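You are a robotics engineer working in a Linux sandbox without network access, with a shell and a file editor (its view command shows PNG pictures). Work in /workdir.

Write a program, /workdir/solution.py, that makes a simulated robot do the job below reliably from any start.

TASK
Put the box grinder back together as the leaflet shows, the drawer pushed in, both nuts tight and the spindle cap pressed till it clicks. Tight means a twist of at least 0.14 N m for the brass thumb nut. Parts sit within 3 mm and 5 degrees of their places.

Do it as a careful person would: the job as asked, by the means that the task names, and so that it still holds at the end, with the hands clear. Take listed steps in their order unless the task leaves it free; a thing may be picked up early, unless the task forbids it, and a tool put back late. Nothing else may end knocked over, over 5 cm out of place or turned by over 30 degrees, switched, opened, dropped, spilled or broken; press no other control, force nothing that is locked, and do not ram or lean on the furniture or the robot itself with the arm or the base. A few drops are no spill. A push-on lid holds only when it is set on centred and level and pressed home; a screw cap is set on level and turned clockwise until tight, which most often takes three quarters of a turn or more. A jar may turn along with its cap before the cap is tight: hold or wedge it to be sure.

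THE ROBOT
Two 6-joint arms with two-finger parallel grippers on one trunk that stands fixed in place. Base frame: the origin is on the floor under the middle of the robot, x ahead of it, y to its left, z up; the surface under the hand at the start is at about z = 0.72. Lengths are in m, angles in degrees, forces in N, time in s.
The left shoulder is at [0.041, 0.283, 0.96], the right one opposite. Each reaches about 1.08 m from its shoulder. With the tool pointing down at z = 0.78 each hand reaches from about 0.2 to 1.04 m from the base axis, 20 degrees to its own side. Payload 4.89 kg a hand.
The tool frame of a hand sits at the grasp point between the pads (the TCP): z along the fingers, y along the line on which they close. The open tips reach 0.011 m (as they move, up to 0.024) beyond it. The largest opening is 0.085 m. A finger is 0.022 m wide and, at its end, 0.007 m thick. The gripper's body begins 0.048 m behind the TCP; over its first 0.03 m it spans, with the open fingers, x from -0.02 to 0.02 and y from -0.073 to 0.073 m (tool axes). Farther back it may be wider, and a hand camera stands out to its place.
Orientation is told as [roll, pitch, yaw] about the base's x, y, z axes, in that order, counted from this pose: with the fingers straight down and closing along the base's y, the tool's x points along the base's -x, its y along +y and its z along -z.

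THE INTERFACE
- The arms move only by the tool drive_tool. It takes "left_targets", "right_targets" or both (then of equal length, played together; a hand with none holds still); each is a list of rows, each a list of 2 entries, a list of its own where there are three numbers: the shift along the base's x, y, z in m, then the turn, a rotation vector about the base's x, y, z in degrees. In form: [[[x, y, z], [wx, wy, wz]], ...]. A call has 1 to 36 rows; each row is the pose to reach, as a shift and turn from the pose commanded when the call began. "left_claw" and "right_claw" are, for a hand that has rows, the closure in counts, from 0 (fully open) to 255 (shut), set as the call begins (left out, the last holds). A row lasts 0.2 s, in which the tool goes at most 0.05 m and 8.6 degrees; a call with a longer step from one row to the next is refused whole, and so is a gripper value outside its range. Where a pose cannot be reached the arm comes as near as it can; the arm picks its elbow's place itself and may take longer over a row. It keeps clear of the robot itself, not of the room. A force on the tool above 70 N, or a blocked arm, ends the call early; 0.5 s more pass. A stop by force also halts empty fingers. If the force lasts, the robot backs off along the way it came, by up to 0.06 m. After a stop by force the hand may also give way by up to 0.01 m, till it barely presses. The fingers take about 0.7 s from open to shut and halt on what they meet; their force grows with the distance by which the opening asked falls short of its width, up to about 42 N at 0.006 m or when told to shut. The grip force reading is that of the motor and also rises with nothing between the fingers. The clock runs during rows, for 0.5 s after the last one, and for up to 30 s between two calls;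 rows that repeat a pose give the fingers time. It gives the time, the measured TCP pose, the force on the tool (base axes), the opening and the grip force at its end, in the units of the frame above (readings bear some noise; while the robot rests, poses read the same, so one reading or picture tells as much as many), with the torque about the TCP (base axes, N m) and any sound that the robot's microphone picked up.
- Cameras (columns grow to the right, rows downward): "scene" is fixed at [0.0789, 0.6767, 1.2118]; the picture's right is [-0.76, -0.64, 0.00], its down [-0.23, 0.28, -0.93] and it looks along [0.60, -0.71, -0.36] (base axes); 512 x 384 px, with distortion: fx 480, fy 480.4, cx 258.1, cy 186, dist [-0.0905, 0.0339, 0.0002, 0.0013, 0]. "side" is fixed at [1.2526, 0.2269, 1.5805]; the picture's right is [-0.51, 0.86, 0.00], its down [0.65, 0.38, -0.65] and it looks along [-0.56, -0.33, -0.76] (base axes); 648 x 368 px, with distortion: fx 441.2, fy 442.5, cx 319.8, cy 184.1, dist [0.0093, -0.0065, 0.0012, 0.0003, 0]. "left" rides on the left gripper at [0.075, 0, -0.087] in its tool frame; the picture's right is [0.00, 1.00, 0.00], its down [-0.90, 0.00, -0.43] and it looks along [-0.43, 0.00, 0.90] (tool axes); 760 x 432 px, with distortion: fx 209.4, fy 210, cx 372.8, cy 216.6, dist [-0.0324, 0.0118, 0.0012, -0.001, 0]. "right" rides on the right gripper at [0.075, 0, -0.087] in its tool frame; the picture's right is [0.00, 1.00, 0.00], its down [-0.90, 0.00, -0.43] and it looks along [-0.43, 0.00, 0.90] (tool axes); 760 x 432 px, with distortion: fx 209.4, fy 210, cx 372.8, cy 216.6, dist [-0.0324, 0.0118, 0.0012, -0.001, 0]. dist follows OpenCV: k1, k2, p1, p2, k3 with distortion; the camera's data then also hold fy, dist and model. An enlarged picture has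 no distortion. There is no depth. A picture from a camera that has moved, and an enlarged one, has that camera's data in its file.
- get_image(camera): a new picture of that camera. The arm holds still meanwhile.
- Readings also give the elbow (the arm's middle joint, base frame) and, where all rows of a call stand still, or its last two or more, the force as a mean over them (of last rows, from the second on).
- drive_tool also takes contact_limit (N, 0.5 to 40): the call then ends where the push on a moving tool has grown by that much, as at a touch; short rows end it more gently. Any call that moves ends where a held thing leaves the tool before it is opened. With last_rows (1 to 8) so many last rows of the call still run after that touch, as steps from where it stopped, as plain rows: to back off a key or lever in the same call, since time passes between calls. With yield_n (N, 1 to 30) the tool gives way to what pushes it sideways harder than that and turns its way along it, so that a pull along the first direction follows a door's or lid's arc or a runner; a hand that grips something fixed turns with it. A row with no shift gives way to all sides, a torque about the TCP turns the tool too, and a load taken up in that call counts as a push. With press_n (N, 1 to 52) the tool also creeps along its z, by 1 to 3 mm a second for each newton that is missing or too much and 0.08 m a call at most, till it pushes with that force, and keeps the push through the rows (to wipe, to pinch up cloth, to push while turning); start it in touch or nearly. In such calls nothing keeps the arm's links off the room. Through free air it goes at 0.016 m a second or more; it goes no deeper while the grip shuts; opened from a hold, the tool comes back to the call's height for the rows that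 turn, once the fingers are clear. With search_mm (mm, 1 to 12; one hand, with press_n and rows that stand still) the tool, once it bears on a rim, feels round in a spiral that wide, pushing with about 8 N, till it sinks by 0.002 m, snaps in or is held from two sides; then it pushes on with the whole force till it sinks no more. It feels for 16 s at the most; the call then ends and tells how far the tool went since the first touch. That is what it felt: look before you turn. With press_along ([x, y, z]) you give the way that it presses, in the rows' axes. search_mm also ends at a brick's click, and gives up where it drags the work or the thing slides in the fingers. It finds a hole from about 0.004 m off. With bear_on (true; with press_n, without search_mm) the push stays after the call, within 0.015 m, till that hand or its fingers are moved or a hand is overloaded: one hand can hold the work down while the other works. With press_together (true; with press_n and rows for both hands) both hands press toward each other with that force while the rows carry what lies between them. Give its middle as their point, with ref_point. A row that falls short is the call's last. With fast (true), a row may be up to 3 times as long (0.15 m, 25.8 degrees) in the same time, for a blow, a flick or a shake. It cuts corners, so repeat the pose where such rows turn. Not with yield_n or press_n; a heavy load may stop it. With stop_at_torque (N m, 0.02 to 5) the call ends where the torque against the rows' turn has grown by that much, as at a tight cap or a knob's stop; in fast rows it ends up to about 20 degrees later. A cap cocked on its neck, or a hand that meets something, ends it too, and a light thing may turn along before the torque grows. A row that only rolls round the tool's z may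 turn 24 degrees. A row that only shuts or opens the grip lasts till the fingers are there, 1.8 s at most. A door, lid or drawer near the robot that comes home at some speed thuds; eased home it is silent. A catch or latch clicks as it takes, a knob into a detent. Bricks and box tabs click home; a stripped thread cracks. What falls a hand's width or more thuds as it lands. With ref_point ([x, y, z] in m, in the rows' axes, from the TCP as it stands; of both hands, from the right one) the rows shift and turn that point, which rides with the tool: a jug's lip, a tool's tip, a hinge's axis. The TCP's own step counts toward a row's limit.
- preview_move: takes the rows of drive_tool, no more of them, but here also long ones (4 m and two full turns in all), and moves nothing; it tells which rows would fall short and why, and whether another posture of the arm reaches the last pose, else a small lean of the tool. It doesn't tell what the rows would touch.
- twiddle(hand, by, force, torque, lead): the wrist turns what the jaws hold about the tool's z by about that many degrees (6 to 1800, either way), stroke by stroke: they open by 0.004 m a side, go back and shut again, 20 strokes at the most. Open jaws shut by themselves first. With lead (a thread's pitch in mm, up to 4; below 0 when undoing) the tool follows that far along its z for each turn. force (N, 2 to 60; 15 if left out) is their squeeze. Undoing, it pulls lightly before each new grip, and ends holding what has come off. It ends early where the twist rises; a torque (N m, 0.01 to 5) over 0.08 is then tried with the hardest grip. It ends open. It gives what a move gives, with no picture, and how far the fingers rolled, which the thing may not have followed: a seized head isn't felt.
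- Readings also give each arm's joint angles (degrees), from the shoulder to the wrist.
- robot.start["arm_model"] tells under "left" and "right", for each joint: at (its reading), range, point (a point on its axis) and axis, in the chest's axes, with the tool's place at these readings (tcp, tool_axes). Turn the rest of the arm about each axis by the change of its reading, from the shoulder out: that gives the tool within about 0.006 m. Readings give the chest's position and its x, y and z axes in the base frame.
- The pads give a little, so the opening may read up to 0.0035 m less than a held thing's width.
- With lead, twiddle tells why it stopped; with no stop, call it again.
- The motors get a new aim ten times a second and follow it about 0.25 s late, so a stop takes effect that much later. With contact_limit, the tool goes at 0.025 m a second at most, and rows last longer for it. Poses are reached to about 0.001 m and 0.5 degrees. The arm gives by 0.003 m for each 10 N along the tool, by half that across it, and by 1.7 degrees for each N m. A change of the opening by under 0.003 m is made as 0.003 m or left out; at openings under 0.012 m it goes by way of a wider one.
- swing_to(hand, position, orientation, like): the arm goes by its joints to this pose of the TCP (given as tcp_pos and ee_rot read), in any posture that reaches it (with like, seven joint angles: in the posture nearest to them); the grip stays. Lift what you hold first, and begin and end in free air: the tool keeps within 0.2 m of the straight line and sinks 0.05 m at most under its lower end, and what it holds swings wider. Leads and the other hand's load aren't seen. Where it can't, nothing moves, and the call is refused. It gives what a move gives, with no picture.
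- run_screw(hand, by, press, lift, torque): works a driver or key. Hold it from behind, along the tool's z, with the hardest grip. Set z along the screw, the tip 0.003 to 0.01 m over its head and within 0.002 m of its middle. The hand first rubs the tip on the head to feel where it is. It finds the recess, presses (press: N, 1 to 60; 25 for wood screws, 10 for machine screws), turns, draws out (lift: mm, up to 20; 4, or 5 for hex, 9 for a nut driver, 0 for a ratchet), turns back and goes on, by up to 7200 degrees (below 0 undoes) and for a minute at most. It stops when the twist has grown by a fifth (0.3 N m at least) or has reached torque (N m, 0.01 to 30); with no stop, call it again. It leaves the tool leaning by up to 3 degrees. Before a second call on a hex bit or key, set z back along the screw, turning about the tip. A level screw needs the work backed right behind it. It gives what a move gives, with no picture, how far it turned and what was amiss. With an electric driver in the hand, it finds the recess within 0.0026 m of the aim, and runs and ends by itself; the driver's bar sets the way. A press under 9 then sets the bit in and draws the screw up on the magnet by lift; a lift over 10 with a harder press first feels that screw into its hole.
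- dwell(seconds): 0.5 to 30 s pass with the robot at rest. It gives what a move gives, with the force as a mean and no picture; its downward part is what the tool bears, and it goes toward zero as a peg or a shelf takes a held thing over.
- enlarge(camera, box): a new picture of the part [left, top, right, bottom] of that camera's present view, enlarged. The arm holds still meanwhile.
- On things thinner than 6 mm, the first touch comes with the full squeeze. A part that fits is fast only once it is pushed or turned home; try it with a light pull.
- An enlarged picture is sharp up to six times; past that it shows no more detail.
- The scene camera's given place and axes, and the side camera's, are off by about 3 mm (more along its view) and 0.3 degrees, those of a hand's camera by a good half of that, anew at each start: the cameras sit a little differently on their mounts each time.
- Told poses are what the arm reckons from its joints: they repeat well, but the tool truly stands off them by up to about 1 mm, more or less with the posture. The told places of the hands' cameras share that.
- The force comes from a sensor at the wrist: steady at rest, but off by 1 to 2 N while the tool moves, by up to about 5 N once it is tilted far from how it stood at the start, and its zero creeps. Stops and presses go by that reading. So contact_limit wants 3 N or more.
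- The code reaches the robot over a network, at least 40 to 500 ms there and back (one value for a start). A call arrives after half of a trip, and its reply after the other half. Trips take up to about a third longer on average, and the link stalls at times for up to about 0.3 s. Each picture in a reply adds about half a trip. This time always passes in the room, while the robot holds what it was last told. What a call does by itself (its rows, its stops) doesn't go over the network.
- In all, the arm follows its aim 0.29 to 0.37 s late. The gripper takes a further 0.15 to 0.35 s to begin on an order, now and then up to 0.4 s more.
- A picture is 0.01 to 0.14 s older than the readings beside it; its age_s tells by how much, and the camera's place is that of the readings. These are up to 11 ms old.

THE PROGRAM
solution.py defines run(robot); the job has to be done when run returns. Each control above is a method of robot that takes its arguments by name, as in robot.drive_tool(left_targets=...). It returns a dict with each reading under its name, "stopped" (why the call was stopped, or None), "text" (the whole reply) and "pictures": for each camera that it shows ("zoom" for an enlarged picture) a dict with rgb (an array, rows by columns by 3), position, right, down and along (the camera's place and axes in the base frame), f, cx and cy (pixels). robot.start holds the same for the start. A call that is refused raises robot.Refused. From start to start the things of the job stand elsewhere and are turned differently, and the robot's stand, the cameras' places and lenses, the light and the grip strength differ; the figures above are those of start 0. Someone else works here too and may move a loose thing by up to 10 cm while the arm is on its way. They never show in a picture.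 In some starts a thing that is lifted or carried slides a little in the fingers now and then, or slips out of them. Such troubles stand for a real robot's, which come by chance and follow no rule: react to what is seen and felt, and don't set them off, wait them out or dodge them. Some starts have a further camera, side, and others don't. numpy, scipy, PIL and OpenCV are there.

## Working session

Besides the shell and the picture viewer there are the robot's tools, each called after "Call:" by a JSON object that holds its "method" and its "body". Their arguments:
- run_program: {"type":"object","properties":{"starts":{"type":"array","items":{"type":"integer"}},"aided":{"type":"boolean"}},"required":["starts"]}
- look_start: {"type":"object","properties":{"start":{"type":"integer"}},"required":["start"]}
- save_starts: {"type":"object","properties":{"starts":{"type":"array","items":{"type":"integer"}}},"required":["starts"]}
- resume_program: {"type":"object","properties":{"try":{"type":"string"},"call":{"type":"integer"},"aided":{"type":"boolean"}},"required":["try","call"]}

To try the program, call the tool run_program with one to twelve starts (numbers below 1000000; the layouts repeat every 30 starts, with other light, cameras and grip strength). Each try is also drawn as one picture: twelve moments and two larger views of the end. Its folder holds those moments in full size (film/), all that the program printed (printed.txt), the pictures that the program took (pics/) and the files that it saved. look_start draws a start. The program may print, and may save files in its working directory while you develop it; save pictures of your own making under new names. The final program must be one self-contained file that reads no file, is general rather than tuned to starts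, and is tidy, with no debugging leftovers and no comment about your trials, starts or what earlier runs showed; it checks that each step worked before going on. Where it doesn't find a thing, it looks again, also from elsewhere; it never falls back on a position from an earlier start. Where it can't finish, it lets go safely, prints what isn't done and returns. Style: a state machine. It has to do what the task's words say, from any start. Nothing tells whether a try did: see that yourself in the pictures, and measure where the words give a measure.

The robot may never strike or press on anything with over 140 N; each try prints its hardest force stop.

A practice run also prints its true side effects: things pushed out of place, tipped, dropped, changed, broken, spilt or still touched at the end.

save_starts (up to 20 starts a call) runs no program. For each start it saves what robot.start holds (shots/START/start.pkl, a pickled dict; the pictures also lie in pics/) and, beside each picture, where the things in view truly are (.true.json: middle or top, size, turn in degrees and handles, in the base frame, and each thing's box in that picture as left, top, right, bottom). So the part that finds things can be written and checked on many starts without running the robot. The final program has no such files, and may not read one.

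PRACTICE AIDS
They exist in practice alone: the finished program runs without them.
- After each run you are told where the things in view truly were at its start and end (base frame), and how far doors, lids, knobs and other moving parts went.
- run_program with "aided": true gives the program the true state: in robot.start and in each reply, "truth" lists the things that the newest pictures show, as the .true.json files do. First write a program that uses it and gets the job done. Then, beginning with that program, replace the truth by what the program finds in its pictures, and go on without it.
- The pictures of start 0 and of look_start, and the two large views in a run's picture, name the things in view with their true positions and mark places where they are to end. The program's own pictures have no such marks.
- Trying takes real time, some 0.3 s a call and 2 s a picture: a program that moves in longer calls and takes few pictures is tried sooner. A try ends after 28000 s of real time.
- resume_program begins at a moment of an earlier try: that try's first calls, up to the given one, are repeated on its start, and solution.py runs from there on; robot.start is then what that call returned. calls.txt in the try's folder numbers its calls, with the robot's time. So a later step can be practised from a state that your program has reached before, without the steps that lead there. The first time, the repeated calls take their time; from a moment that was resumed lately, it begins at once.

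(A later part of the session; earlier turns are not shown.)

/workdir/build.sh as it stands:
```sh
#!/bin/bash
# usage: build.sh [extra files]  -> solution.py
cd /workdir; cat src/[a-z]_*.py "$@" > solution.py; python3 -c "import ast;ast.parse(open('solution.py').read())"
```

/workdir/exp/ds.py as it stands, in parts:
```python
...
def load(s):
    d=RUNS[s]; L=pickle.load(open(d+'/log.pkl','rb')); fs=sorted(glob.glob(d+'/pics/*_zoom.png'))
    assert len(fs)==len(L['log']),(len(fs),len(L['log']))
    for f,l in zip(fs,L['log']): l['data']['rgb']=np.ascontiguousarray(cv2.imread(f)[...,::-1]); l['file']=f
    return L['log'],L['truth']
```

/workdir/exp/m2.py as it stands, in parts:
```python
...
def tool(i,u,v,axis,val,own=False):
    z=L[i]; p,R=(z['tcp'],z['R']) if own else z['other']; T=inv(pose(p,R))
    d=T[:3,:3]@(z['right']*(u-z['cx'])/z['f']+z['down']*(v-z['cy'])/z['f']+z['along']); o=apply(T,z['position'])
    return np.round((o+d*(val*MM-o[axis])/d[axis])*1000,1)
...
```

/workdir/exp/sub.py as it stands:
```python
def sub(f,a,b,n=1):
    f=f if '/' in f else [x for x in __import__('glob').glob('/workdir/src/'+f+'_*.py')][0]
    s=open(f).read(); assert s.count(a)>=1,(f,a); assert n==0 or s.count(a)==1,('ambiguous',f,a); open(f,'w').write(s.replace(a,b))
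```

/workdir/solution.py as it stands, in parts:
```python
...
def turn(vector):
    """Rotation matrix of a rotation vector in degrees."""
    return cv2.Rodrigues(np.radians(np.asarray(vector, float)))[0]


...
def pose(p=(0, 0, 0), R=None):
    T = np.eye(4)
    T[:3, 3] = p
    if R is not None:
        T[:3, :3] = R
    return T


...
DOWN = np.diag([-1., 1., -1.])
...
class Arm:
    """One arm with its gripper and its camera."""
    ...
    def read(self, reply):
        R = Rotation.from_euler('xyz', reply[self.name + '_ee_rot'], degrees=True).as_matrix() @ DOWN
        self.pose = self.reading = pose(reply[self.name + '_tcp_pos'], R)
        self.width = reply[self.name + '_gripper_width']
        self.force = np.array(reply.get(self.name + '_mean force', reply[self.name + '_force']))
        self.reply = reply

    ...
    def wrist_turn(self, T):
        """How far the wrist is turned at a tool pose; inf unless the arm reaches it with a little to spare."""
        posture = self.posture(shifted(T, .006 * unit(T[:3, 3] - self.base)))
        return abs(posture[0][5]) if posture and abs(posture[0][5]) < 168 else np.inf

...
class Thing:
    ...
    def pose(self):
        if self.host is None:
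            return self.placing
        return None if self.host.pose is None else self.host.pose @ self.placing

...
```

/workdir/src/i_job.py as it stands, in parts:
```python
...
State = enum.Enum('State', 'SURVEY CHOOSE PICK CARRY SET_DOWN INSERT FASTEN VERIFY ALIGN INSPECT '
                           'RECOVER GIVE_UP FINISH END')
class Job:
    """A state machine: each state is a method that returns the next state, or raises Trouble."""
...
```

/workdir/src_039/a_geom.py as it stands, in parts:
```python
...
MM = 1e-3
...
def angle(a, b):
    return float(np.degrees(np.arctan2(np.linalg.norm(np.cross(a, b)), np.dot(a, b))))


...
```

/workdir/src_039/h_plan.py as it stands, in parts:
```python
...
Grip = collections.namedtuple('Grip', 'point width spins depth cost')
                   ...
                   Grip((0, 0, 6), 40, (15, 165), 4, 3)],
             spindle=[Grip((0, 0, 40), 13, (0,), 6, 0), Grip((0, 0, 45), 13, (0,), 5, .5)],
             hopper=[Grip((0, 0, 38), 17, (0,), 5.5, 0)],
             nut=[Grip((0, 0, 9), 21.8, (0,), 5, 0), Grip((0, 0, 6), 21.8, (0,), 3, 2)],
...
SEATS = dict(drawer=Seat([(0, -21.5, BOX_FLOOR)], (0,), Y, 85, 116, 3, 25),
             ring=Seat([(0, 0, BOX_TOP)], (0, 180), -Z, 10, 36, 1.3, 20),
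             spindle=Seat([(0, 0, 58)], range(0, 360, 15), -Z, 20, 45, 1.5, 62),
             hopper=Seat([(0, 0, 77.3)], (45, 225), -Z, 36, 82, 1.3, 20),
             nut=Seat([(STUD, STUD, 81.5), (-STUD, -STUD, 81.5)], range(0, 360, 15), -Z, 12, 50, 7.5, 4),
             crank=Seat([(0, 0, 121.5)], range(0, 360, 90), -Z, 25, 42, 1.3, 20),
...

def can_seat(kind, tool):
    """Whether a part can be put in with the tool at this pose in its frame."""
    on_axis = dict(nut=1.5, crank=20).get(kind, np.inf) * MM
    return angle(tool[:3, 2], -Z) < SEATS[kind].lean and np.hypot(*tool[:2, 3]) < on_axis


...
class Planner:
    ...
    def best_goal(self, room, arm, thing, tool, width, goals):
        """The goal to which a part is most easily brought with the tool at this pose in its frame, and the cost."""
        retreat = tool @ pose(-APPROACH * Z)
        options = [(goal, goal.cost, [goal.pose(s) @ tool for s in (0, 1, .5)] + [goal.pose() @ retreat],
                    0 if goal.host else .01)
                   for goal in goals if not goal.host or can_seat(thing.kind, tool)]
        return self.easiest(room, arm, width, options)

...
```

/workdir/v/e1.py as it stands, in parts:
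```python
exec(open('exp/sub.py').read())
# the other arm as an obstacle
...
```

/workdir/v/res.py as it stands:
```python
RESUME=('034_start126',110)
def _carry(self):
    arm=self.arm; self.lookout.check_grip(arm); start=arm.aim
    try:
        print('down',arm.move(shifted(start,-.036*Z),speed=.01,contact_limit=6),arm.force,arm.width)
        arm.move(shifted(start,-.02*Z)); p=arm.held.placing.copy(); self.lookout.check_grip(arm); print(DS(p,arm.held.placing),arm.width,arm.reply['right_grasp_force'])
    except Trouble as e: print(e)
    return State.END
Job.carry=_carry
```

```bash
cd /workdir && cat src/e_world.py; cat exp/dev.py exp/t_job.py
```

```text
# ---------------------------------------------------------------- what stands where

BOARD_SIZE, BOARD_HEIGHT = np.array([.30, .62]), .009
WORK_MARGIN = .30       # the leaflet and the cloth are looked for within this distance of the board
SIDE_ROOM = .26         # the arms keep this near the board's ends, unless they are high enough to clear furniture
FURNITURE_HEIGHT = .22  # over the table
LINK_RADIUS, HAND_RADIUS = .048, .09


class Thing:
    def __init__(self, name):
        self.name, self.kind = name, name.split()[-1]
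        self.shape = SHAPES[self.kind]
        self.host = None        # the arm that holds it, or the box that it is part of
        self.placing = None     # its pose in the host's frame, or in the base frame
        self.fast = False       # it has been pushed, turned or pressed home
        self.done = False       # it has been seen to sit in its place

    @property
    def pose(self):
        if self.host is None:
            return self.placing
        return None if self.host.pose is None else self.host.pose @ self.placing

    @pose.setter
    def pose(self, T):
        self.placing = T if self.host is None else inv(self.host.pose) @ T

    def attach(self, host):
        T, self.host = self.pose, host
        self.pose = T

    @property
    def middle(self):
        return apply(self.pose, self.shape.middle)


class World:
    def __init__(self):
        names = ('leaflet', 'box', 'hopper', 'drawer', 'ring', 'stand',
                 'first nut', 'second nut', 'cap', 'crank', 'spindle')
        self.things = {name: Thing(name) for name in names}
        self.table = .72
        self.board = None                   # the pose of the work board's top
        self.clutter = np.zeros((0, 3))     # points on the cloth beside the board

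    def __getitem__(self, name):
        return self.things[name]

    def off_board(self, points):
        """How far points lie outside the board's edge; negative on the board."""
        if self.board is None:
            return np.full(np.shape(points)[:-1], np.inf)
        return (np.abs(apply(inv(self.board), points)[..., :2]) - BOARD_SIZE / 2).max(-1)

    def floor(self, points, margin=0.0):
        return self.table + BOARD_HEIGHT * (self.off_board(points) < margin)

    def level_by(self, point):
        """Correct the heights of the board and the table by a point that is known to lie on them."""
        rise = np.clip(point[2] - self.floor(point, .06), -.003, .003)
        self.table, self.board = self.table + rise, shifted(self.board, rise * Z)

    def over_box(self, point):
        B = self['box'].pose
        return (B is not None and point[2] > B[2, 3] + BOX_TOP * MM
                and np.abs(apply(inv(B), point)[:2]).max() < BOX_SIDE * MM)

    @functools.lru_cache(None)
    def relief(self, ceiling, built):
        """A map, mm by mm, of the highest surfaces under a ceiling, of the box and these parts on it."""
        starts = np.mgrid[-70:71, -70:71, :1].reshape(3, -1).T * MM + ceiling * Z
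        solids = [(SHAPES['box'], pose())] + [(t.shape, t.placing) for t in built]
        depths = np.hstack([shape.cast(apply(inv(T), starts), 0 * starts - T[2, :3]) for shape, T in solids])
        return np.maximum(ceiling - depths.min(1), 0).reshape(141, 141)

    def settle(self, shape, T, shifts=np.zeros((1, 3))):
        """The shifts, with the heights at which the shape then rests on the box, the board or the table."""
        if self.over_box(apply(T, shape.middle)):
            B, points = self['box'].pose, apply(T, shape.skin[::len(shape.skin) // 300 + 1]) + shifts[:, None]
            ceiling = round(apply(T, shape.middle)[2] - B[2, 3] + shape.radius, 2)
            relief = self.relief(ceiling, tuple(t for t in self.things.values() if t.done))
            cell = np.clip(apply(inv(B), points) / MM + 70.5, 0, 140).astype(int)
            ground = B[2, 3] + relief[cell[..., 0], cell[..., 1]]
        else:
            points = apply(T, shape.hull)
            points = points[points[:, 2] < points[:, 2].min() + 1.2 * BOARD_HEIGHT] + shifts[:, None]
            ground = self.floor(points)
        return shifts + (ground - points[..., 2]).max(1)[:, None] * Z

    def resting(self, shape, T):
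        return shifted(T, self.settle(shape, T)[0])

    def headroom(self, shape, T, margin=.002):
        """The gap between a shape and the table or board under it."""
        points = apply(T, shape.hull)
        return (points[:, 2] - self.floor(points, margin)).min()

    def solids(self, skip=()):
        """Shapes and poses of the things that stand about, without these and whatever is being carried."""
        carried = [t for t in self.things.values() if isinstance(t.host, Arm)]
        return [(t.shape, t.pose) for t in self.things.values()
                if t.pose is not None and t not in (*skip, *carried) and t.host not in carried]


class Room:
    """The free room around the things as they stand now."""

    def __init__(self, world, skip=()):
        self.world = world
        solids = world.solids(skip)
        self.points = np.vstack([world.clutter] + [apply(T, shape.skin) for shape, T in solids])
        self.walls = [(shape, inv(T)) for shape, T in solids if shape.radius > .2]

    def gap_to(self, shape, T, most=.03):
        """The gap between a shape and the things."""
        q = apply(inv(T), self.points)
        q = q[((q > shape.hull.min(0) - most) & (q < shape.hull.max(0) + most)).all(1)]
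        gaps = [wall.distance(apply(back @ T, shape.hull)).min() for wall, back in self.walls]
        return min(gaps + [shape.distance(q).min(initial=most)])

    def gap(self, arm, T, width, most=.03):
        """The gap between the things and the arm at a tool pose; negative if it is out of reach."""
        posture = arm.posture(T)
        if posture is None:
            return -1.0
        world, links = self.world, posture[1]
        gaps = [self.gap_to(gripper_shape(round(width / MM)), T, most),
                links[:, 2].min() - LINK_RADIUS - world.table - BOARD_HEIGHT]
        gaps.append(np.linalg.norm(arm.bones(T)[:, None] - arm.neighbour, axis=2).min() - 2 * HAND_RADIUS)
        if world.board is not None:
            beyond = np.abs(apply(inv(world.board), links)[:, 1]) - BOARD_SIZE[1] / 2
            above = np.maximum(links[:, 2] - LINK_RADIUS - world.table - FURNITURE_HEIGHT, 0)
            gaps.append((SIDE_ROOM + above - beyond).min() - LINK_RADIUS)
        tall = self.points[self.points[:, 2] > links[:, 2].min() - LINK_RADIUS - most]
        for a, b in itertools.pairwise(links):
            s = np.clip((tall - a) @ (b - a) / ((b - a) @ (b - a)), 0, 1)
            gaps.append(np.linalg.norm(tall - a - s[:, None] * (b - a), axis=1).min(initial=1) - LINK_RADIUS)
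        return min(gaps)

    def route(self, arm, goal, width):
        """A path to the goal that keeps clear of everything; None if there is none."""
        world, start = self.world, arm.aim

        def gap(T):
            gaps = [self.gap(arm, T, width), world.headroom(gripper_shape(round(width / MM)), T)]
            if arm.held:
                gaps += [self.gap_to(arm.held.shape, T @ arm.held.placing),
                         world.headroom(arm.held.shape, T @ arm.held.placing)]
            return min(gaps)

        def raised(T, height, back):
            toward = unit((arm.base - T[:3, 3]) * [1, 1, 0])
            for pull in np.arange(back, .3, .02):
                above = shifted(T, toward * pull + Z * max(0, height - T[2, 3]))
                if arm.reaches(shifted(above, -.005 * toward)):
                    break
            return above

        def needed(T, wanted, shaft):
            """Less of a gap will do near a tight end of the way, or in a shaft straight above it."""
            near = [(min(g, .0045), (T - E)[:2, 3]) if shaft else (g, (T - E)[:3, 3]) for E, g in ends]
            return min([wanted] + [g - .002 + .15 * np.linalg.norm(off) for g, off in near])

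        if not arm.reaches(goal):
            return None
        ends = [(T, gap(T)) for T in (start, goal)]
        far = np.hypot(*(goal - start)[:2, 3]) > .1 and not arm.held
        heights = [h for h in (0, .06, .09, .12, .15, .18, .22, .26, .32) if h > .14 or not far]
        rooms = ((.018, False), (.008, False), (.008, True))
        for room, back, height in itertools.product(rooms, (0, .06, .15), heights):
            level = world.table + height
            stations = [start, raised(start, level, back), raised(goal, level, back), goal]
            legs = [arm.line(a, b) for a, b in itertools.pairwise(stations) if not np.allclose(a, b, atol=1e-5)]
            if not all(legs):
                continue
            path = [T for leg in legs for T in leg]
            probes = path + [mean_pose(pair) for pair in itertools.pairwise([start] + path)]
            if all(gap(T) > needed(T, *room) for T in probes):
                return [T for leg in legs for T in leg + leg[-1:]]
        return None


def travel(world, arm, goal, opening=None):
    """Take a hand to a pose through free air."""
    path = Room(world).route(arm, goal, max(arm.width, opening or 0))
    if path is None:
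        raise Trouble(f'the {arm.name} arm finds no free way')
    stopped = arm.follow(path or [goal], opening=opening)
    if stopped:
        raise Trouble(f'the {arm.name} arm was stopped on its way: {stopped}')


# ---- development tracing (never part of the final program)
from types import SimpleNamespace as _NS
import resource,pickle,time as _t,traceback
np.set_printoptions(precision=2,suppress=True,linewidth=200)
_LOG=open('log.txt','w'); _VIEWS=[]; _FITS=[]; _CLK=[0.]; _CALLS=[0]; _T0=_t.time()
def LOG(*a): print(f'[{_CLK[0]:.0f}s c{_CALLS[0]} v{len(_VIEWS)}]',*a,file=_LOG,flush=True)
def PS(T): return 'None' if T is None else f'({T[0,3]*1e3:.1f} {T[1,3]*1e3:.1f} {T[2,3]*1e3:.1f} y{heading(T[:3,0]):.1f} t{angle(T[:3,2],Z):.1f})'
def DS(A,B): return f'd{(B-A)[:3,3]*1e3} r{turn_of(B[:3,:3]@A[:3,:3].T)}'
def after(cls,name,pre=None):
    def deco(f):
        old=getattr(cls,name)
        def new(self,*a,**k):
            p=pre(self,*a,**k) if pre else None
            r=old(self,*a,**k); f(self,r,p,*a,**k); return r
        new.__name__=name; setattr(cls,name,new)
    return deco
class Spy:
    def __init__(s,r): s._r=r; s.start=r.start; s.Refused=r.Refused
    def __getattr__(s,n):
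        def f(**k):
            r=getattr(s._r,n)(**k); _CALLS[0]+=1; _CLK[0]=r.get('time_s',_CLK[0])
            if n not in('enlarge','drive_tool') or r['stopped'] or 'sound' in r['text'].lower() or 'press_n' in k:
                LOG('   ',n,{a:b for a,b in k.items() if 'targets' not in a and 'along' not in a},'|',' / '.join(l.split('; the commanded')[0] for l in r['text'].splitlines() if not l.startswith(('left_','right_','chest','time_s')) and 'joints allow' not in l).replace('the force on the tool changed by as much as was asked','touch'))
            tr=r.get('truth') or []
            if isinstance(tr,dict): tr=tr.get('things',[])
            for t in tr:
                c=np.array(t.get('centre',t.get('top',(0,0,0)))); L=_TRUE.setdefault(t['name'],[])
                if not any(np.linalg.norm(c-p)<.0035 for p in L[-3 if 'nut' in t['name'] else -1:]):
                    held=[a.held.kind for a in _ARMS if a.held]
                    if L and _CLK[0]>1 and any(k in t['name'] for k in SEATS) | ('grinder' in t['name']) and not any(h in t['name'] for h in held) and 'box' not in held: LOG('      TRUE',t['name'],(c*1e3).round(),t.get('yaw'),t.get('tilt'))
                    L.append(c)
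            return r
        return f
_TRUE={}; _ARMS=[]
@after(Arm,'picture')
def _(arm,v,p,*a,**k): v.id=len(_VIEWS); _VIEWS.append((_NS(id=v.id,f=v.f,centre=v.centre,camera=v.camera,arm=arm),arm.name,arm.pose.copy(),arm.width))
_KIND={id(s):k for k,s in SHAPES.items()}
def MARK(tag,thing,T,views,world): _FITS.append((tag,thing.kind,T.copy(),[v.id for v in views],[(_KIND[id(s)],P.copy()) for s,P in world.solids([thing])]))
@after(Finder,'search')
def _(F,r,p,thing,views,spot,spread):
    if len(views)<4: LOG('  search',thing.name,f'{r[0]:.2f}',PS(r[1])); MARK(f'search {r[0]:.2f}',thing,r[1],views,F.world)
@after(Finder,'candidates')
def _(F,r,p,thing,*a,**k): LOG('  cand',thing.name,[round(m,2) for m,T in r],PS(r[0][1]) if r else '')
@after(Finder,'surroundings')
def _(F,r,p,views): LOG('  board',PS(F.world.board),'leaflet',PS(F.world['leaflet'].pose),len(F.world.clutter))
_agree=agreement; _AG=[]
def agreement(*a,**k): r=_agree(*a,**k); _AG.append(round(r,2)); return r
@after(Lookout,'refit',lambda L,thing,*a,**k:thing.pose.copy())
def _(L,r,p,thing,guesses,views,doubt,reach,shape=None,*a,**k):
    m=max(_AG[-len(guesses):]); LOG('  refit',thing.name,r,m,DS(p,thing.pose) if thing.host is None else PS(thing.placing)); MARK(f'refit {m}',thing,thing.pose,views,L.world)
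    if shape: _FITS[-1]=(_FITS[-1][0],'square',*_FITS[-1][2:])
@after(Lookout,'check_grip',lambda L,arm,**k:arm.held.placing.copy())
def _(L,r,p,arm,**k): LOG('  grip',arm.held.name,_AG[-45:-43]+[_AG[-1]] if arm.held.kind in TURNABLE else _AG[-2:],DS(p,arm.held.placing),f'w{arm.width*1e3:.1f}'); MARK(f'grip {_AG[-2:]}',arm.held,arm.held.pose,[_VIEWS[-1][0]],L.world)
_es=edge_support
def edge_support(shape,*a,**k):
    r=_es(shape,*a,**k)
    if shape is SHAPES['doorway']: LOG('  doorway',len(r),r.mean().round(2) if len(r) else '')
    return r
def DUMP(world):
    pickle.dump(dict(views=[dict(f=v.f,cx=v.centre[0],cy=v.centre[1],camera=v.camera,tint=v.arm.tint,hand=h,tool=T,width=w) for v,h,T,w in _VIEWS],fits=_FITS,
        board=world.board,table=world.table,clutter=world.clutter,poses={n:t.pose for n,t in world.things.items()}),open('log.pkl','wb'))
_SNAP={}
def snapshot(job,state):
    W=job.world; nm=lambda o: None if o is None else o.name
    return pickle.dumps(dict(state=state,things={n:(t.placing,nm(t.host),t.fast,t.done) for n,t in W.things.items()},world=(W.table,W.board,W.clutter),
        arms=[(a.aim,a.pose,a.told_mounts,a.mount,a.tint,nm(a.held),a.heard_click) for a in job.arms],surveys=job.lookout.surveys,
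        job=(nm(job.arm),nm(job.thing),job.goal and (nm(job.goal.host),job.goal.placing,job.goal.out),job.clear,job.failed and job.failed.name,{nm(k):v for k,v in job.efforts.items()},job.mishaps,job.aligned)))
def restore(job,S):
    W=job.world; by={**W.things,**{a.name:a for a in job.arms},None:None}
    for n,(p,h,f,d) in S['things'].items(): t=W[n]; t.placing,t.host,t.fast,t.done=p,by[h],f,d
    W.table,W.board,W.clutter=S['world']; job.lookout.surveys=S['surveys']
    for a,v in zip(job.arms,S['arms']): a.aim,a.pose,a.told_mounts,a.mount,a.tint,h,a.heard_click=v; a.held=by[h]
    arm,thing,goal,job.clear,failed,eff,job.mishaps,job.aligned=S['job']
    job.arm,job.thing,job.goal,job.failed=by[arm],by[thing],goal and Goal(by[goal[0]],*goal[1:]),failed and State[failed]
    job.efforts.update({by[k]:v for k,v in eff.items()})
for _s in State:
    if _s is not State.END:
        def _w(name):
            old=getattr(Job,name)
            def new(self):
                LOG('##',name,self.thing.name if self.thing else ''); _SNAP[_CALLS[0]]=snapshot(self,name)
                try: return old(self)
                except Exception as e: LOG('!! ',type(e).__name__,e); raise
            setattr(Job,name,new)
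        _w(_s.name.lower())
@after(Planner,'plan_pick')
def _(P,r,p,thing,*a): h=holds_of(thing.kind)[r[1]]; LOG('  pick',r[0].name,r[1],f'c{h.cost:.1f} lean {angle(h.tool[:3,2],-Z):.0f} tilt {angle((r[2]@h.tool)[:3,2],-Z):.0f}',PS(r[2]))
@after(Planner,'plan_place')
def _(P,g,p,arm,*a,**k): LOG('  place','seat' if g.host else 'rest',PS(g.placing),f'c{g.cost:.1f}')
@after(Job,'shortfall')
def _(J,r,p): LOG('short',J.thing.name,DS(J.goal.pose(),J.thing.pose),J.arm.force)
_sits=sits
def sits(thing): r=_sits(thing); LOG('placed',thing.name,r,PS(thing.placing)); return r
@after(Arm,'roll')
def _(arm,r,p,T,end,opening,**k):
    if k: LOG('stroke',end,r,arm.force,arm.width)
def END(robot):
    T={}
    for cam in ('scene','left','right'):
        tr=robot.get_image(camera=cam).get('truth') or []
        for t in (tr.get('things',[]) if isinstance(tr,dict) else tr):
            if 'centre' in t: T[t['name'],tuple(t['centre'])]=t
    B=[t for t in T.values() if t['name']=='grinder box']
    if not B: return LOG('END no box')
    B=B[0]; R=turn(B['yaw']*Z)
    for t in sorted(T.values(),key=lambda t:t['name']):
        if any(k in t['name'] for k in SEATS) and t is not B: LOG('END',t['name'].split()[-1],((np.array(t['centre'])-B['centre'])@R*1e3).round(0),'yaw',round(wrap(t['yaw']-B['yaw'])),'tilt',t.get('tilt'))
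RESUME=None
def run(robot):
    robot=Spy(robot); now=robot.start
    if RESUME:
        D=pickle.load(open(f'/workdir/runs/{RESUME[0]}/snap.pkl','rb')); robot.start=D['start']; _CALLS[0]=RESUME[1]
    job=Job(robot); _SNAP['start']={k:v if k!='pictures' else {n:v[n] for n in('left','right')} for k,v in robot.start.items()}
    if RESUME:
        S=pickle.loads(D[RESUME[1]])
        for a in job.arms: a.read(now)
        restore(job,S); real=Job.survey
        def once(self): Job.survey=real; return State[S['state'].upper()]
        Job.survey=once
    _ARMS.extend(job.arms)
    try:
        job.run()
        if robot.start.get('truth') or now.get('truth'): END(robot)
    except Exception: LOG(traceback.format_exc()); raise
    finally: DUMP(job.world); pickle.dump(_SNAP,open('snap.pkl','wb')); LOG('real',round(_t.time()-_T0),'MB',resource.getrusage(0).ru_maxrss>>10)
```

```bash
cd /workdir && cat mont.py | head -20; ls runs/039_start170/pics/*.png | wc -l; ls runs/039_start170/pics/*.png | tail -26 | xargs -n1 basename | tr '\n' ' '; python - <<'E'
exec(open('/workdir/solution.py').read())
import pickle
class R: pass
r=R(); r.start=pickle.load(open('/workdir/runs/036_start140/snap.pkl','rb'))['start']
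a=Arm(r,'right'); print(a.base,a.upper,a.fore,a.hand,a.wrist,a.offset)
for tilt in (0,20,30,40,50,56,62,70,75):
    ds=[d for d in np.arange(.8,1.4,.005) if a.wrist_turn(pose([a.base[0]+d,a.base[1],.74],turn(-tilt*Y)@DOWN))<np.inf]
    print(tilt,max(ds).round(3))
E
```

```text
import sys,cv2,numpy as np
def mont(files,cols,w,out,labels=None):
    ims=[]
    for i,f in enumerate(files):
        im=cv2.imread(f) if isinstance(f,str) else f
        im=cv2.resize(im,(w,int(im.shape[0]*w/im.shape[1])),interpolation=cv2.INTER_AREA if im.shape[1]>w else cv2.INTER_CUBIC)
        if labels: cv2.putText(im,str(labels[i]),(4,16),0,0.55,(0,255,255),2)
        ims.append(im)
    h=max(i.shape[0] for i in ims)
    ims=[np.pad(i,((0,h-i.shape[0]),(0,0),(0,0))) for i in ims]
    while len(ims)%cols: ims.append(np.zeros_like(ims[0]))
    cv2.imwrite(out,np.vstack([np.hstack(ims[i:i+cols]) for i in range(0,len(ims),cols)]))
if __name__=='__main__':
    import os
    mont(sys.argv[4:],int(sys.argv[2]),int(sys.argv[3]),sys.argv[1],[os.path.basename(f)[:-4] for f in sys.argv[4:]])
70
113_zoom.png 114_zoom.png 120_zoom.png 121_zoom.png 124_zoom.png 127_zoom.png 129_zoom.png 135_zoom.png 139_zoom.png 142_zoom.png 144_zoom.png 146_zoom.png 149_zoom.png 151_zoom.png 154_zoom.png 157_zoom.png 160_zoom.png 162_zoom.png 166_zoom.png 168_zoom.png 171_zoom.png 174_zoom.png 177_zoom.png 179_zoom.png 183_zoom.png 185_zoom.png [ 0.06   -0.4199  0.9601] 0.4250233717302257 0.3920473551149925 0.24206136 0.09998538 0.13396961999999998
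0 0.91
20 0.985
30 1.015
40 1.035
50 1.05
56 1.05
62 1.05
70 1.04
75 1.03
```

```bash
cd /workdir && P=runs/039_start170/pics; python mont.py v/m.png 4 380 $(for i in 113 114 120 121 124 127 129 135 139 142 144 146 149 151 154 185; do echo $P/${i}_zoom.png; done); for i in 127 129 135 139 142; do python -c "
import json;d=json.load(open('$P/${i}_zoom.json'));print($i,[round(x,3) for x in d['position']],[round(x,2) for x in d['along']])"; done
```

```text
127 [0.891, -0.069, 0.94] [0.81, 0.16, -0.56]
129 [0.853, -0.147, 0.856] [0.65, 0.09, -0.75]
135 [0.865, -0.146, 0.842] [0.65, 0.09, -0.75]
139 [0.926, -0.196, 0.956] [0.67, 0.48, -0.57]
142 [0.914, -0.054, 0.96] [-0.14, -0.41, -0.9]
```

View /workdir/v/m.png

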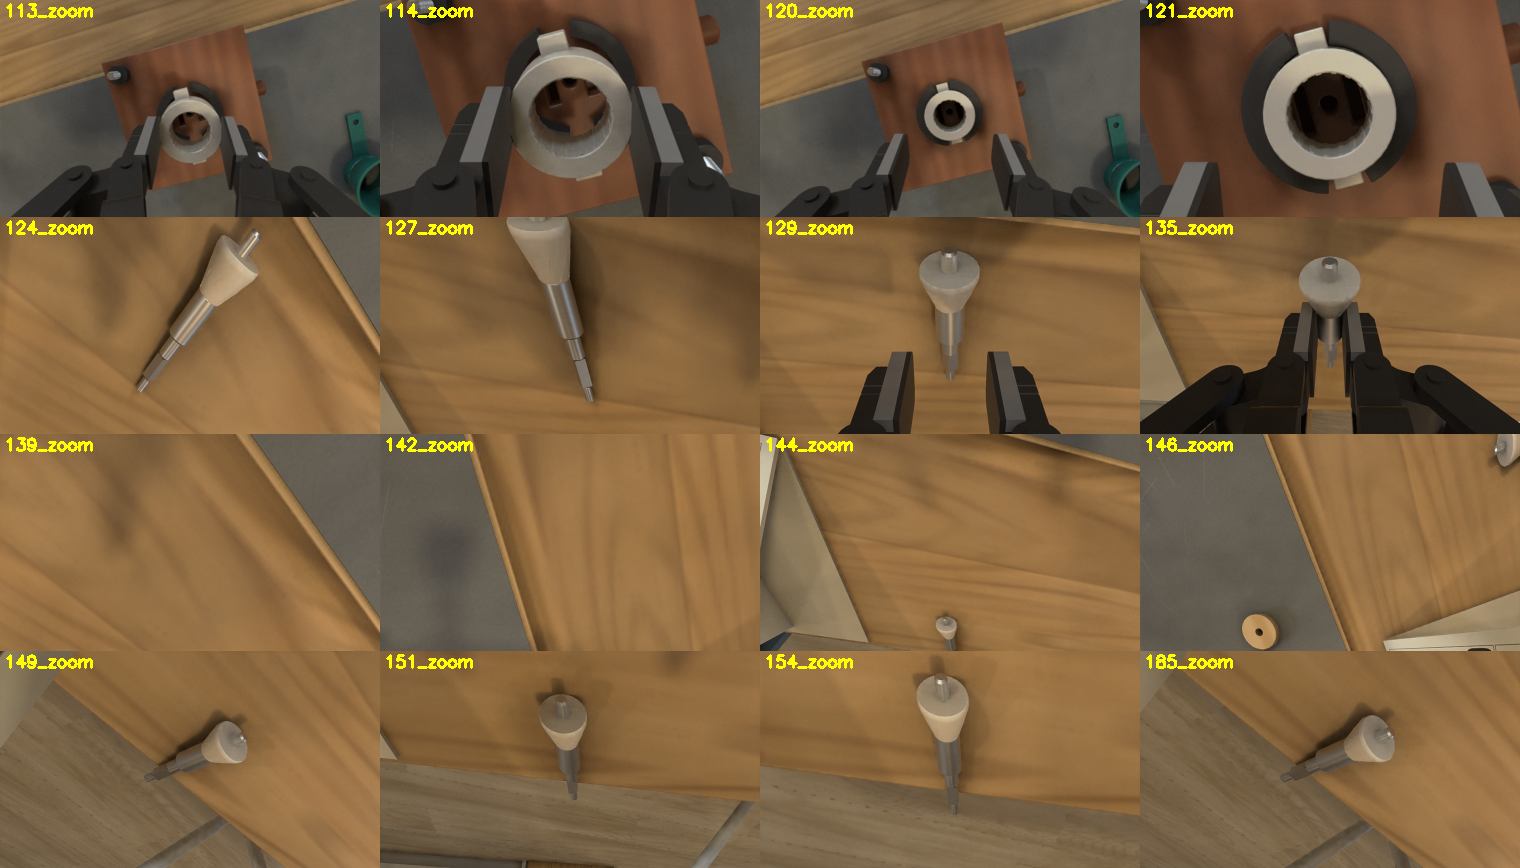

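```bash
cd /workdir && cat src/g_look.py; grep -h "grip spindle" runs/037*/log.txt | grep -o "w[0-9.]*$" | sort | uniq -c | tr '\n' ' '
```

```text
# ---------------------------------------------------------------- looking around

SURE = dict(box=.5, hopper=.5, nut=.5, drawer=.55, spindle=.9, crank=.75, ring=.7, cap=.8, stand=.7)
CONFIRMED = collections.defaultdict(lambda: .55, cap=.33)     # the merit that a thing needs in close views
NO_DOUBT, NO_SIGHTING = .15, (0, None)      # so much more merit than that ends a search
# the share of a thing's edges that has to show
SEEN = collections.defaultdict(lambda: .56, box=.62, hopper=.8, ring=.72, cap=.5)
TURNABLE = ('ring', 'hopper', 'crank')      # parts that may roll round their upright axis, and look different then


class Lookout:
    """Takes the cameras to where they see the things, and keeps the world up to date."""

    def __init__(self, robot, world, arms):
        self.robot, self.world, self.arms = robot, world, arms
        self.finder = Finder(world)
        self.surveys = 0
        self.visits = collections.Counter()

    def park(self, arm):
        if np.linalg.norm((arm.pose - arm.parking)[:3, 3]) > .01:
            travel(self.world, arm, arm.parking)

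    def use(self, arm):
        """Get the other arm out of the way."""
        self.park(self.arms[arm is self.arms[0]])
        return arm

    def nearest_arm(self, point):
        return min(self.arms, key=lambda arm: (not arm.held, np.linalg.norm(point - arm.base)))

    # ------------------------------------------------------------ from high above

    def sweep(self):
        """Overlapping pictures of the whole work area, each time from somewhat different places."""
        dx, dy = [(0, 0), (.04, -.08), (-.05, .08)][self.surveys % 3]
        self.surveys += 1
        columns, views = [(.34, -.14), (.10, -.40)], {arm: [] for arm in self.arms}
        for row, (x, pitch) in enumerate([(.6, 0), (.76, 0), (.91, -12)]):
            for ys in columns[::(-1) ** row]:
                R = turn(pitch * Y) @ DOWN
                paths = [next(filter(None, (arm.line(arm.aim, pose((x + dx - back, y + dy, 1.04), R))
                                            for back in np.arange(0, .3, .02)))) for arm, y in zip(self.arms, ys)]
                n = max(map(len, paths)) + 1
                reply = self.robot.drive_tool(**{arm.name + '_targets': arm.rows((path + path[-1:] * n)[:n])
                                                 for arm, path in zip(self.arms, paths)})
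                for arm in self.arms:
                    arm.read(reply)
                    arm.aim = arm.pose
                    views[arm].append(arm.picture(apply(arm.pose @ arm.mount, [[0, -.92, 1], [0, .1, 1]])))
        for arm, taken in views.items():
            arm.tint = tint_of(taken)
            for view in taken:
                view.tint = arm.tint
        return [view for taken in views.values() for view in taken]

    def survey(self):
        """Look for everything that has no known place; tells what is still missing."""
        world = self.world
        for arm in self.arms:
            if self.surveys:
                self.park(arm)
            else:
                arm.calibrate()
        views = self.sweep()
        if world.board is None and not self.finder.surroundings(views):
            return ['work board']
        missing = [thing for thing in world.things.values() if thing.placing is None and thing.kind in SURE]
        for thing in missing:
            for merit, T in self.finder.candidates(thing, views, world.board[:3, 3], .56)[:1]:
                thing.pose = T if merit > SURE[thing.kind] else None
        for thing in missing:
            if thing.pose is None and thing.kind != 'stand':
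                candidates = self.finder.candidates(thing, views, world.board[:3, 3], .56, 12)
                thing.pose = self.examine(thing, candidates[:4])[1]
        return [thing.name for thing in missing if thing.pose is None and thing.kind != 'stand']

    # ------------------------------------------------------------ from close by

    def view_from(self, arm, point, radius, toward, things):
        """A picture of a place from about the given direction; None if the camera can't get there."""
        room, home = Room(self.world), unit((arm.base - point) * [1, 1, 0])
        solids = self.world.solids(things)
        attitudes = sorted(itertools.product((0, -15, -30, -45), (0, 25, -25, 50, -50, 80, -80, 120, -120)),
                           key=lambda entry: abs(entry[1]) / 2 - entry[0])
        stances = itertools.product((1, 1.25, 1.6), (0, .25, .5, .9, -.25))
        for scale, back in sorted(stances, key=lambda e: e[0] + abs(e[1])):
            distance = scale * (.19 + .8 * radius)
            eye = point + distance * unit(unit(toward) + back * home)
            if any(shape.hides(apply(inv(T), [point + .009 * unit(eye - point)]), apply(inv(T), eye))[0]
                   for shape, T in solids):
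                continue
            for pitch, yaw in attitudes:
                R = turn((.6 * arm.bearing(point) + yaw) * Z) @ turn(pitch * Y) @ DOWN
                ray = R.T @ (point - eye)
                T = pose(eye - R @ arm.mount[:3, 3], R)
                in_frame = radius / distance - .56 < ray[0] / ray[2] < .3 and abs(ray[1]) < .75 * ray[2]
                if in_frame and room.gap(arm, T, arm.width) > .022:
                    if room.route(arm, T, arm.width) is not None:
                        travel(self.world, arm, T)
                        return arm.picture_of(point, radius)
        return None

    def either_side(self, arm, point, ahead, thing):
        """Two level directions about square to this one, the hand's side first. They differ from look to look."""
        side = turn((90, 55, 125)[self.visits[thing] % 3] * Z) @ unit(ahead * [1, 1, 0])
        self.visits[thing] += 1
        return np.copysign(1, side @ (arm.pose[:3, 3] - point)) * np.array([side, -side])

    def close_views(self, arm, point, radius, thing):
        """Two pictures of a place, from either side."""
        sides = self.either_side(arm, point, point - arm.base, thing)
        return [view for side in sides if (view := self.view_from(arm, point, radius, Z + .38 * side, [thing]))]

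    def close_look(self, thing, T, spread=.2):
        """Look closely for a thing, within some share of its size from a pose. Gives its spare merit and its pose."""
        thing.pose, shape = T, thing.shape
        point, spread = thing.middle, spread * shape.radius + .006
        views = self.close_views(self.use(self.nearest_arm(point)), point, shape.radius + spread / 2 + .008, thing)
        merit, T = self.finder.search(thing, views, point, spread)
        if angle(T[:3, 2], Z) < 4 and abs(self.world.off_board(point)) > .3 * shape.radius:
            T = turned(T, turn_between(T[:3, 2], Z), point)
            T = fit(shape, T, views, (1, 1, 1, .2, .2, 2), 1.5, self.world.solids([thing]))
        return merit - CONFIRMED[thing.kind] + .03 * sum(other.host is thing for other in self.world.things.values()), T

    def examine(self, thing, candidates):
        """The best of close looks at some candidates; the first will do that leaves no doubt."""
        best = NO_SIGHTING
        for _, T in candidates:
            if best[0] <= NO_DOUBT:
                best = max(best, self.close_look(thing, T, .5), key=first)
        return best

    def look_around(self, thing, places, radius):
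        """Look for a thing around some places that lie one above the other."""
        views = self.close_views(self.use(self.nearest_arm(places[0])), places[0], radius, thing)
        thing.pose = None
        found = [c for place in places for c in self.finder.candidates(thing, views, place, 1.5 * radius) if c[0] > .3]
        return self.examine(thing, sorted(found, key=first, reverse=True)[:2])

    def sightings(self, thing):
        """Looks for a thing where it was last known, then around there, then by turns on the box and everywhere."""
        box = self.world['box']
        if thing.pose is not None:
            yield self.close_look(thing, thing.pose)
            yield self.look_around(thing, [thing.middle * [1, 1, 0] + (self.world.table + .02) * Z], .13)
        for _ in range(3):
            if thing is not box:
                levels = (BOX_TOP, HOPPER_RIM) if self.world['hopper'].done else (BOX_TOP,)
                yield self.look_around(thing, [apply(box.pose, (level + 1) * MM * Z) for level in levels], .09)
            thing.pose = None
            yield NO_SIGHTING if thing.name in self.survey() else self.close_look(thing, thing.pose)

    def locate(self, thing):
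        """Find a thing and measure it. A doubtful sighting counts only when there is no better one anywhere."""
        best = NO_SIGHTING
        for stage, sighting in enumerate(self.sightings(thing)):
            best = max(best, sighting, key=first)
            if best[0] > NO_DOUBT * (stage < 3):
                break
        thing.pose = best[1]
        if thing.pose is None:
            raise Lost(f'the {thing.name} was not found')
        if thing.kind == 'box':
            self.find_doorway()

    def find_doorway(self):
        """Turn the box's pose so that its opening is on the right side."""
        box, drawer, shown = self.world['box'], self.world['drawer'], []
        poses = [box.pose, box.pose @ pose(R=turn(180 * Z))]
        for T in poses:
            box.pose, face = T, apply(T, np.array([0, -82 if drawer.host is box else -62, 25]) * MM)
            view = self.view_from(self.use(self.nearest_arm(box.middle)), face, .06, Z - .85 * T[:3, 1], [box, drawer])
            sign, others = (SHAPES['doorway'], T), []
            if drawer.host is box:
                sign, others = (drawer.shape, drawer.pose), [drawer]
            support = edge_support(*sign, view, self.world.solids(others)) if view else []
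            shown.append(np.mean(support) if len(support) > 20 else .45)
        box.pose = poses[int(np.argmax(shown))]

    def sight_box(self, arm, R):
        """Measure the box with the tool turned to R, from where most of it shows past the held thing."""
        box, outlooks = self.world['box'], []
        top, room = apply(box.pose, BOX_TOP * MM * Z), Room(self.world)
        for height, along, across in itertools.product((.17, .21, .26), np.arange(-.08, .2, .02), (0, -.05, .05)):
            eye = top + height * Z + (along * R[:, 0] + across * R[:, 1]) * [1, 1, 0]
            T = pose(eye - R @ arm.mount[:3, 3], R)
            held = (arm.held.shape, T @ arm.held.placing)
            if min(room.gap(arm, T, arm.width), room.gap_to(*held), self.world.headroom(*held)) > .02:
                shown = arm.view(arm.lens, T).edge_points(box.shape, box.pose, self.world.solids([box]), 200)[0]
                outlooks.append((len(shown) / np.sqrt(np.linalg.norm(eye - top)), T))
        for _, T in sorted(outlooks, key=first, reverse=True)[:2]:
            travel(self.world, arm, T)
            if self.recheck(arm, box):
                return True
        return False

    def views_on_box(self, thing, spot, radius, toward):
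        """Two pictures of a spot of a part on the box, from either side of a direction.
        The box is measured from the same places, and each picture is tied to it."""
        box, arm, views = self.world['box'], self.use(self.nearest_arm(thing.middle)), {}
        on_axis = [self.world['spindle'], self.world['cap']]
        for _ in range(2):
            point, ahead = apply(thing.pose, spot), box.pose[:3, :3] @ toward
            for side in self.either_side(arm, point, ahead if toward[:2].any() else point - arm.base, thing):
                view = self.view_from(arm, point, radius, ahead + .5 * side, [thing] + on_axis)
                if view and self.recheck(arm, box):
                    views[view] = inv(box.pose) @ view.camera
            if views:
                break
            self.locate(box)
        for view, camera in views.items():
            view.camera = box.pose @ camera
        return list(views)

    def inspect(self, thing):
        """Measure a part that is somewhere on its way into its seat; tells whether it shows there."""
        seat, shape = SEATS[thing.kind], thing.shape
        spot, toward = (np.array([0, -.04, .025]), Z - .85 * Y) if thing.kind == 'drawer' else (shape.middle, Z)
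        views = self.views_on_box(thing, spot, shape.radius + .015, toward)
        home = shifted(thing.placing, seat.way * ((np.array(seat.places[0]) * MM - thing.placing[:3, 3]) @ seat.way))
        guesses = [self.world['box'].pose @ shifted(home, -out * MM * seat.way) @ pose(R=turn(yaw * Z))
                   for out in range(0, seat.entry + 3, 3)
                   for yaw in (range(-24, 25, 4) if thing.kind in TURNABLE else (0,))]
        return self.refit(thing, guesses, views, (2, 2, 2, 2, 2, 3), 3)

    def find_square(self):
        """Measure where the spindle's top stands in the box, and how its square is turned."""
        spindle, shape = self.world['spindle'], SHAPES['square']
        views = self.views_on_box(spindle, shape.middle, .016, Z)
        guesses = [spindle.pose @ pose(1.3 * MM * way, turn(yaw * Z))
                   for yaw in range(0, 90, 15) for way in (0 * X, X, Y, -X, -Y)]
        if not self.refit(spindle, guesses, views, (1, 1, .5, .3, .3, 6), 1.5, shape):
            raise Trouble("the spindle's square does not show")

    def find_crank(self):
        """Measure which way the crank on the spindle points."""
        crank = self.world['crank']
        views = self.views_on_box(crank, .01 * Z, .085, Z)
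        guesses = [crank.pose @ pose(R=turn(yaw * Z)) for yaw in range(0, 360, 3)]
        if not self.refit(crank, guesses, views, (1, 1, 1, 1, 1, 3), 3):
            raise Trouble('the crank does not show on the spindle')

    def refit(self, thing, guesses, views, doubt, reach, shape=None):
        """Take over the pose that suits the pictures best, from some guesses; tells whether the thing shows there."""
        shape, others = shape or thing.shape, self.world.solids([thing])
        fits = [fit(shape, T, views, doubt, reach, others, wobble=.1 if len(views) > 1 else .02) for T in guesses]
        return self.accept(thing, *max(((agreement(shape, T, views, others), T) for T in fits), key=first))

    @staticmethod
    def accept(thing, share, T):
        if share >= SEEN[thing.kind]:
            thing.pose = T
        return share >= SEEN[thing.kind]

    # ------------------------------------------------------------ from where the hand stands

    def recheck(self, arm, thing, doubt=(1, 1, .5, .25, .25, 1.5)):
        view = arm.picture_of(thing.middle, thing.shape.radius + .006)
        return self.refit(thing, [thing.pose], [view], doubt, 2 * max(doubt[:3]) + 1)

    def check_grip(self, arm):
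        """Measure how the held thing sits between the pads; tells whether it shows there."""
        thing = arm.held
        view, others = arm.picture_of(thing.middle, thing.shape.radius + .008), self.world.solids([thing])
        view.solids = view.solids[:1]
        closing = arm.pose[:3, 1]
        across = unit(np.cross(Z, closing))
        pads = pose(apply(arm.pose, (tip_reach(arm.width) - .005) * Z),
                    np.stack([across, closing, np.cross(across, closing)], 1))

        def fitted(T, doubt=(.6, .3, .4, .5, 1, 1)):
            T = fit(thing.shape, T, [view], doubt, 2.5, others, pads[:3, :3], .02)
            return agreement(thing.shape, T, [view], others), T

        def better(known, changed):
            return changed if changed[0] > known[0] + .035 else known

        loose = (1.2, .4, 3, 1, 5, 1.5)
        best = better(fitted(thing.pose), fitted(self.finder.slid(thing, view, pads), loose))
        if thing.kind in TURNABLE:
            rolled = [turned(T, turn(a * T[:3, 2]), pads[:3, 3])
                      for T in (thing.pose, best[1]) for a in range(-30, 31, 3)]
            best = better(best, fitted(max(map(fitted, rolled), key=first)[1]))
        return self.accept(thing, *best)
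      6 w12.7      16 w12.8       4 w12.9       2 w13.0 
```

```bash
cd /workdir && python - <<'E'
exec(open('exp/sub.py').read())
sub('h','''             spindle=[Grip((0, 0, 40), 13, (0,), 6, 0), Grip((0, 0, 45), 13, (0,), 5, .5)],
''','''             spindle=[Grip((0, 0, 40), 13, (0,), 6, 0), Grip((0, 0, 45), 13, (0,), 5, .5),
                      Grip((0, 0, 10.5), 24.2, (0,), 7, 12), Grip((0, 0, 58), 7.8, (0,), 4, 12),
                      Grip((0, 0, 2), 5, (0,), 3, 16), Grip((0, 0, 84), 4.7, (0,), 3, 16)],
''')
sub('h','''    return angle(tool[:3, 2], -Z) < SEATS[kind].lean and np.hypot(*tool[:2, 3]) < on_axis
''','''    makeshift = kind == 'spindle' and not .01 < width < .016        # not by its shaft: only good for fetching it
    return angle(tool[:3, 2], -Z) < SEATS[kind].lean and np.hypot(*tool[:2, 3]) < on_axis and not makeshift
''')
sub('h','''def can_seat(kind, tool):
    """Whether a part can be put in with the tool at this pose in its frame."""''','''def can_seat(kind, tool, width):
    """Whether a part can be put in with the tool at this pose in its frame, and at this opening."""''')
sub('h','can_seat(thing.kind, tool)]','can_seat(thing.kind, tool, width)]')
E
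grep -n can_seat src/*.py exp/*.py | grep -v "^src/h"; cat > exp/t_mid.py <<'E'
# resume a clean try: the named parts are taken to be in place already
_sv=Job.survey
def _mid(self):
    Job.survey=_sv
    for n in BUILT:
        t=self.world[n]; s=SEATS[t.kind]
        t.host,t.placing,t.done,t.fast=self.box,pose(np.array(s.places[n=='second nut'])*MM,turn(s.yaws[0]*Z)),True,True
    return _sv(self)
Job.survey=_mid
_ch=Job.choose
def _stop(self):
    return State.FINISH if self.world[UNTIL].done else _ch(self)
Job.choose=_stop
E
echo "BUILT=('drawer','ring'); UNTIL='spindle'" > v/res.py; ./build.sh exp/dev.py exp/t_job.py exp/t_mid.py v/res.py
```

```text
(no output)
```

Call:
{"method": "resume_program", "body": {"try": "039_start170", "call": 156, "aided": true}}

```text
start 170: the program crashed; ended at 373 s after 0 calls; force stops 0; side effects: none; picture: runs/040_start170/film.png
truly, at the start (base frame, m): grinder box middle [0.677, -0.01, 0.775], turned 179.0 degrees; grounds drawer middle [0.648, -0.17, 0.751], turned -43.0 degrees; burr ring middle [0.665, 0.249, 0.735], turned 15.0 degrees; burr spindle middle [0.969, -0.132, 0.728], turned 87.0 degrees; grinder hopper middle [0.825, 0.175, 0.751], turned 0.0 degrees; grinder crank middle [0.938, -0.326, 0.73], turned -98.0 degrees; brass thumb nut middle [0.843, -0.462, 0.727], turned 155.0 degrees; brass thumb nut middle [0.624, -0.342, 0.736], turned 20.0 degrees; spindle cap middle [0.863, -0.344, 0.737], turned 2.0 degrees
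truly, at the end (base frame, m): grinder box middle [0.677, -0.01, 0.775], turned 179.0 degrees; grounds drawer middle [0.677, 0.012, 0.761], turned 179.0 degrees; burr ring middle [0.677, -0.01, 0.807], turned -1.0 degrees; burr spindle middle [1.12, -0.135, 0.727], turned -20.0 degrees; grinder hopper middle [0.825, 0.175, 0.751], turned 0.0 degrees; grinder crank middle [0.938, -0.326, 0.73], turned -98.0 degrees; brass thumb nut middle [0.843, -0.462, 0.727], turned 155.0 degrees; brass thumb nut middle [0.624, -0.342, 0.736], turned 20.0 degrees; spindle cap middle [0.863, -0.344, 0.737], turned 2.0 degrees
truly, parts that move: sandwich press switch turns from -7 (shut) to 7 (open) degrees: -7 at the start, -7 to -7 on the way, -7 at the end
Traceback (most recent call last):
  File "solution.py", line 2409, in run
    job=Job(robot); _SNAP['start']={k:v if k!='pictures' else {n:v[n] for n in('left','right')} for k,v in robot.start.items()}
  File "solution.py", line 1918, in __init__
    self.arms = [Arm(robot, 'left'), Arm(robot, 'right')]
                 ~~~^^^^^^^^^^^^^^^
  File "solution.py", line 708, in __init__
    self.lens = robot.start['pictures'][name]
                ~~~~~~~~~~~~~~~~~~~~~~~^^^^^^
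KeyError: 'left'
```

```bash
cd /workdir && cat >> exp/t_mid.py <<'E'
_run=run
def run(robot):
    for c in ('left','right'): robot.start['pictures'][c]=robot.get_image(camera=c)['pictures'][c]
    _run(robot)
E
./build.sh exp/dev.py exp/t_job.py exp/t_mid.py v/res.py
```

```text
(no output)
```

Call:
{"method": "resume_program", "body": {"try": "039_start170", "call": 156, "aided": true}}

```text
start 170: the program ran to its end; ended at 662 s after 95 calls; force stops 0; side effects: none; picture: runs/041_start170/film.png
truly, at the start (base frame, m): grinder box middle [0.677, -0.01, 0.775], turned 179.0 degrees; grounds drawer middle [0.648, -0.17, 0.751], turned -43.0 degrees; burr ring middle [0.665, 0.249, 0.735], turned 15.0 degrees; burr spindle middle [0.969, -0.132, 0.728], turned 87.0 degrees; grinder hopper middle [0.825, 0.175, 0.751], turned 0.0 degrees; grinder crank middle [0.938, -0.326, 0.73], turned -98.0 degrees; brass thumb nut middle [0.843, -0.462, 0.727], turned 155.0 degrees; brass thumb nut middle [0.624, -0.342, 0.736], turned 20.0 degrees; spindle cap middle [0.863, -0.344, 0.737], turned 2.0 degrees
truly, at the end (base frame, m): grinder box middle [0.677, -0.01, 0.775], turned 179.0 degrees; grounds drawer middle [0.677, 0.012, 0.761], turned 179.0 degrees; burr ring middle [0.677, -0.01, 0.807], turned -1.0 degrees; burr spindle middle [1.144, -0.121, 0.727], turned 85.0 degrees; grinder hopper middle [0.825, 0.175, 0.751], turned 0.0 degrees; grinder crank middle [0.938, -0.326, 0.73], turned -98.0 degrees; brass thumb nut middle [0.843, -0.462, 0.727], turned 155.0 degrees; brass thumb nut middle [0.624, -0.342, 0.736], turned 20.0 degrees; spindle cap middle [0.863, -0.344, 0.737], turned 2.0 degrees
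truly, parts that move: sandwich press switch turns from -7 (shut) to 7 (open) degrees: -7 at the start, -7 to -7 on the way, -7 at the end
carry: the spindle has slipped out of the fingers
pick: there is no way to take hold of the spindle
pick: there is no way to take hold of the spindle
pick: there is no way to take hold of the spindle
pick: there is no way to take hold of the spindle
pick: there is no way to take hold of the spindle
pick: there is no way to take hold of the spindle
pick: there is no way to take hold of the spindle
not done: spindle, hopper, first nut, second nut, crank, cap, the turn of the crank
```

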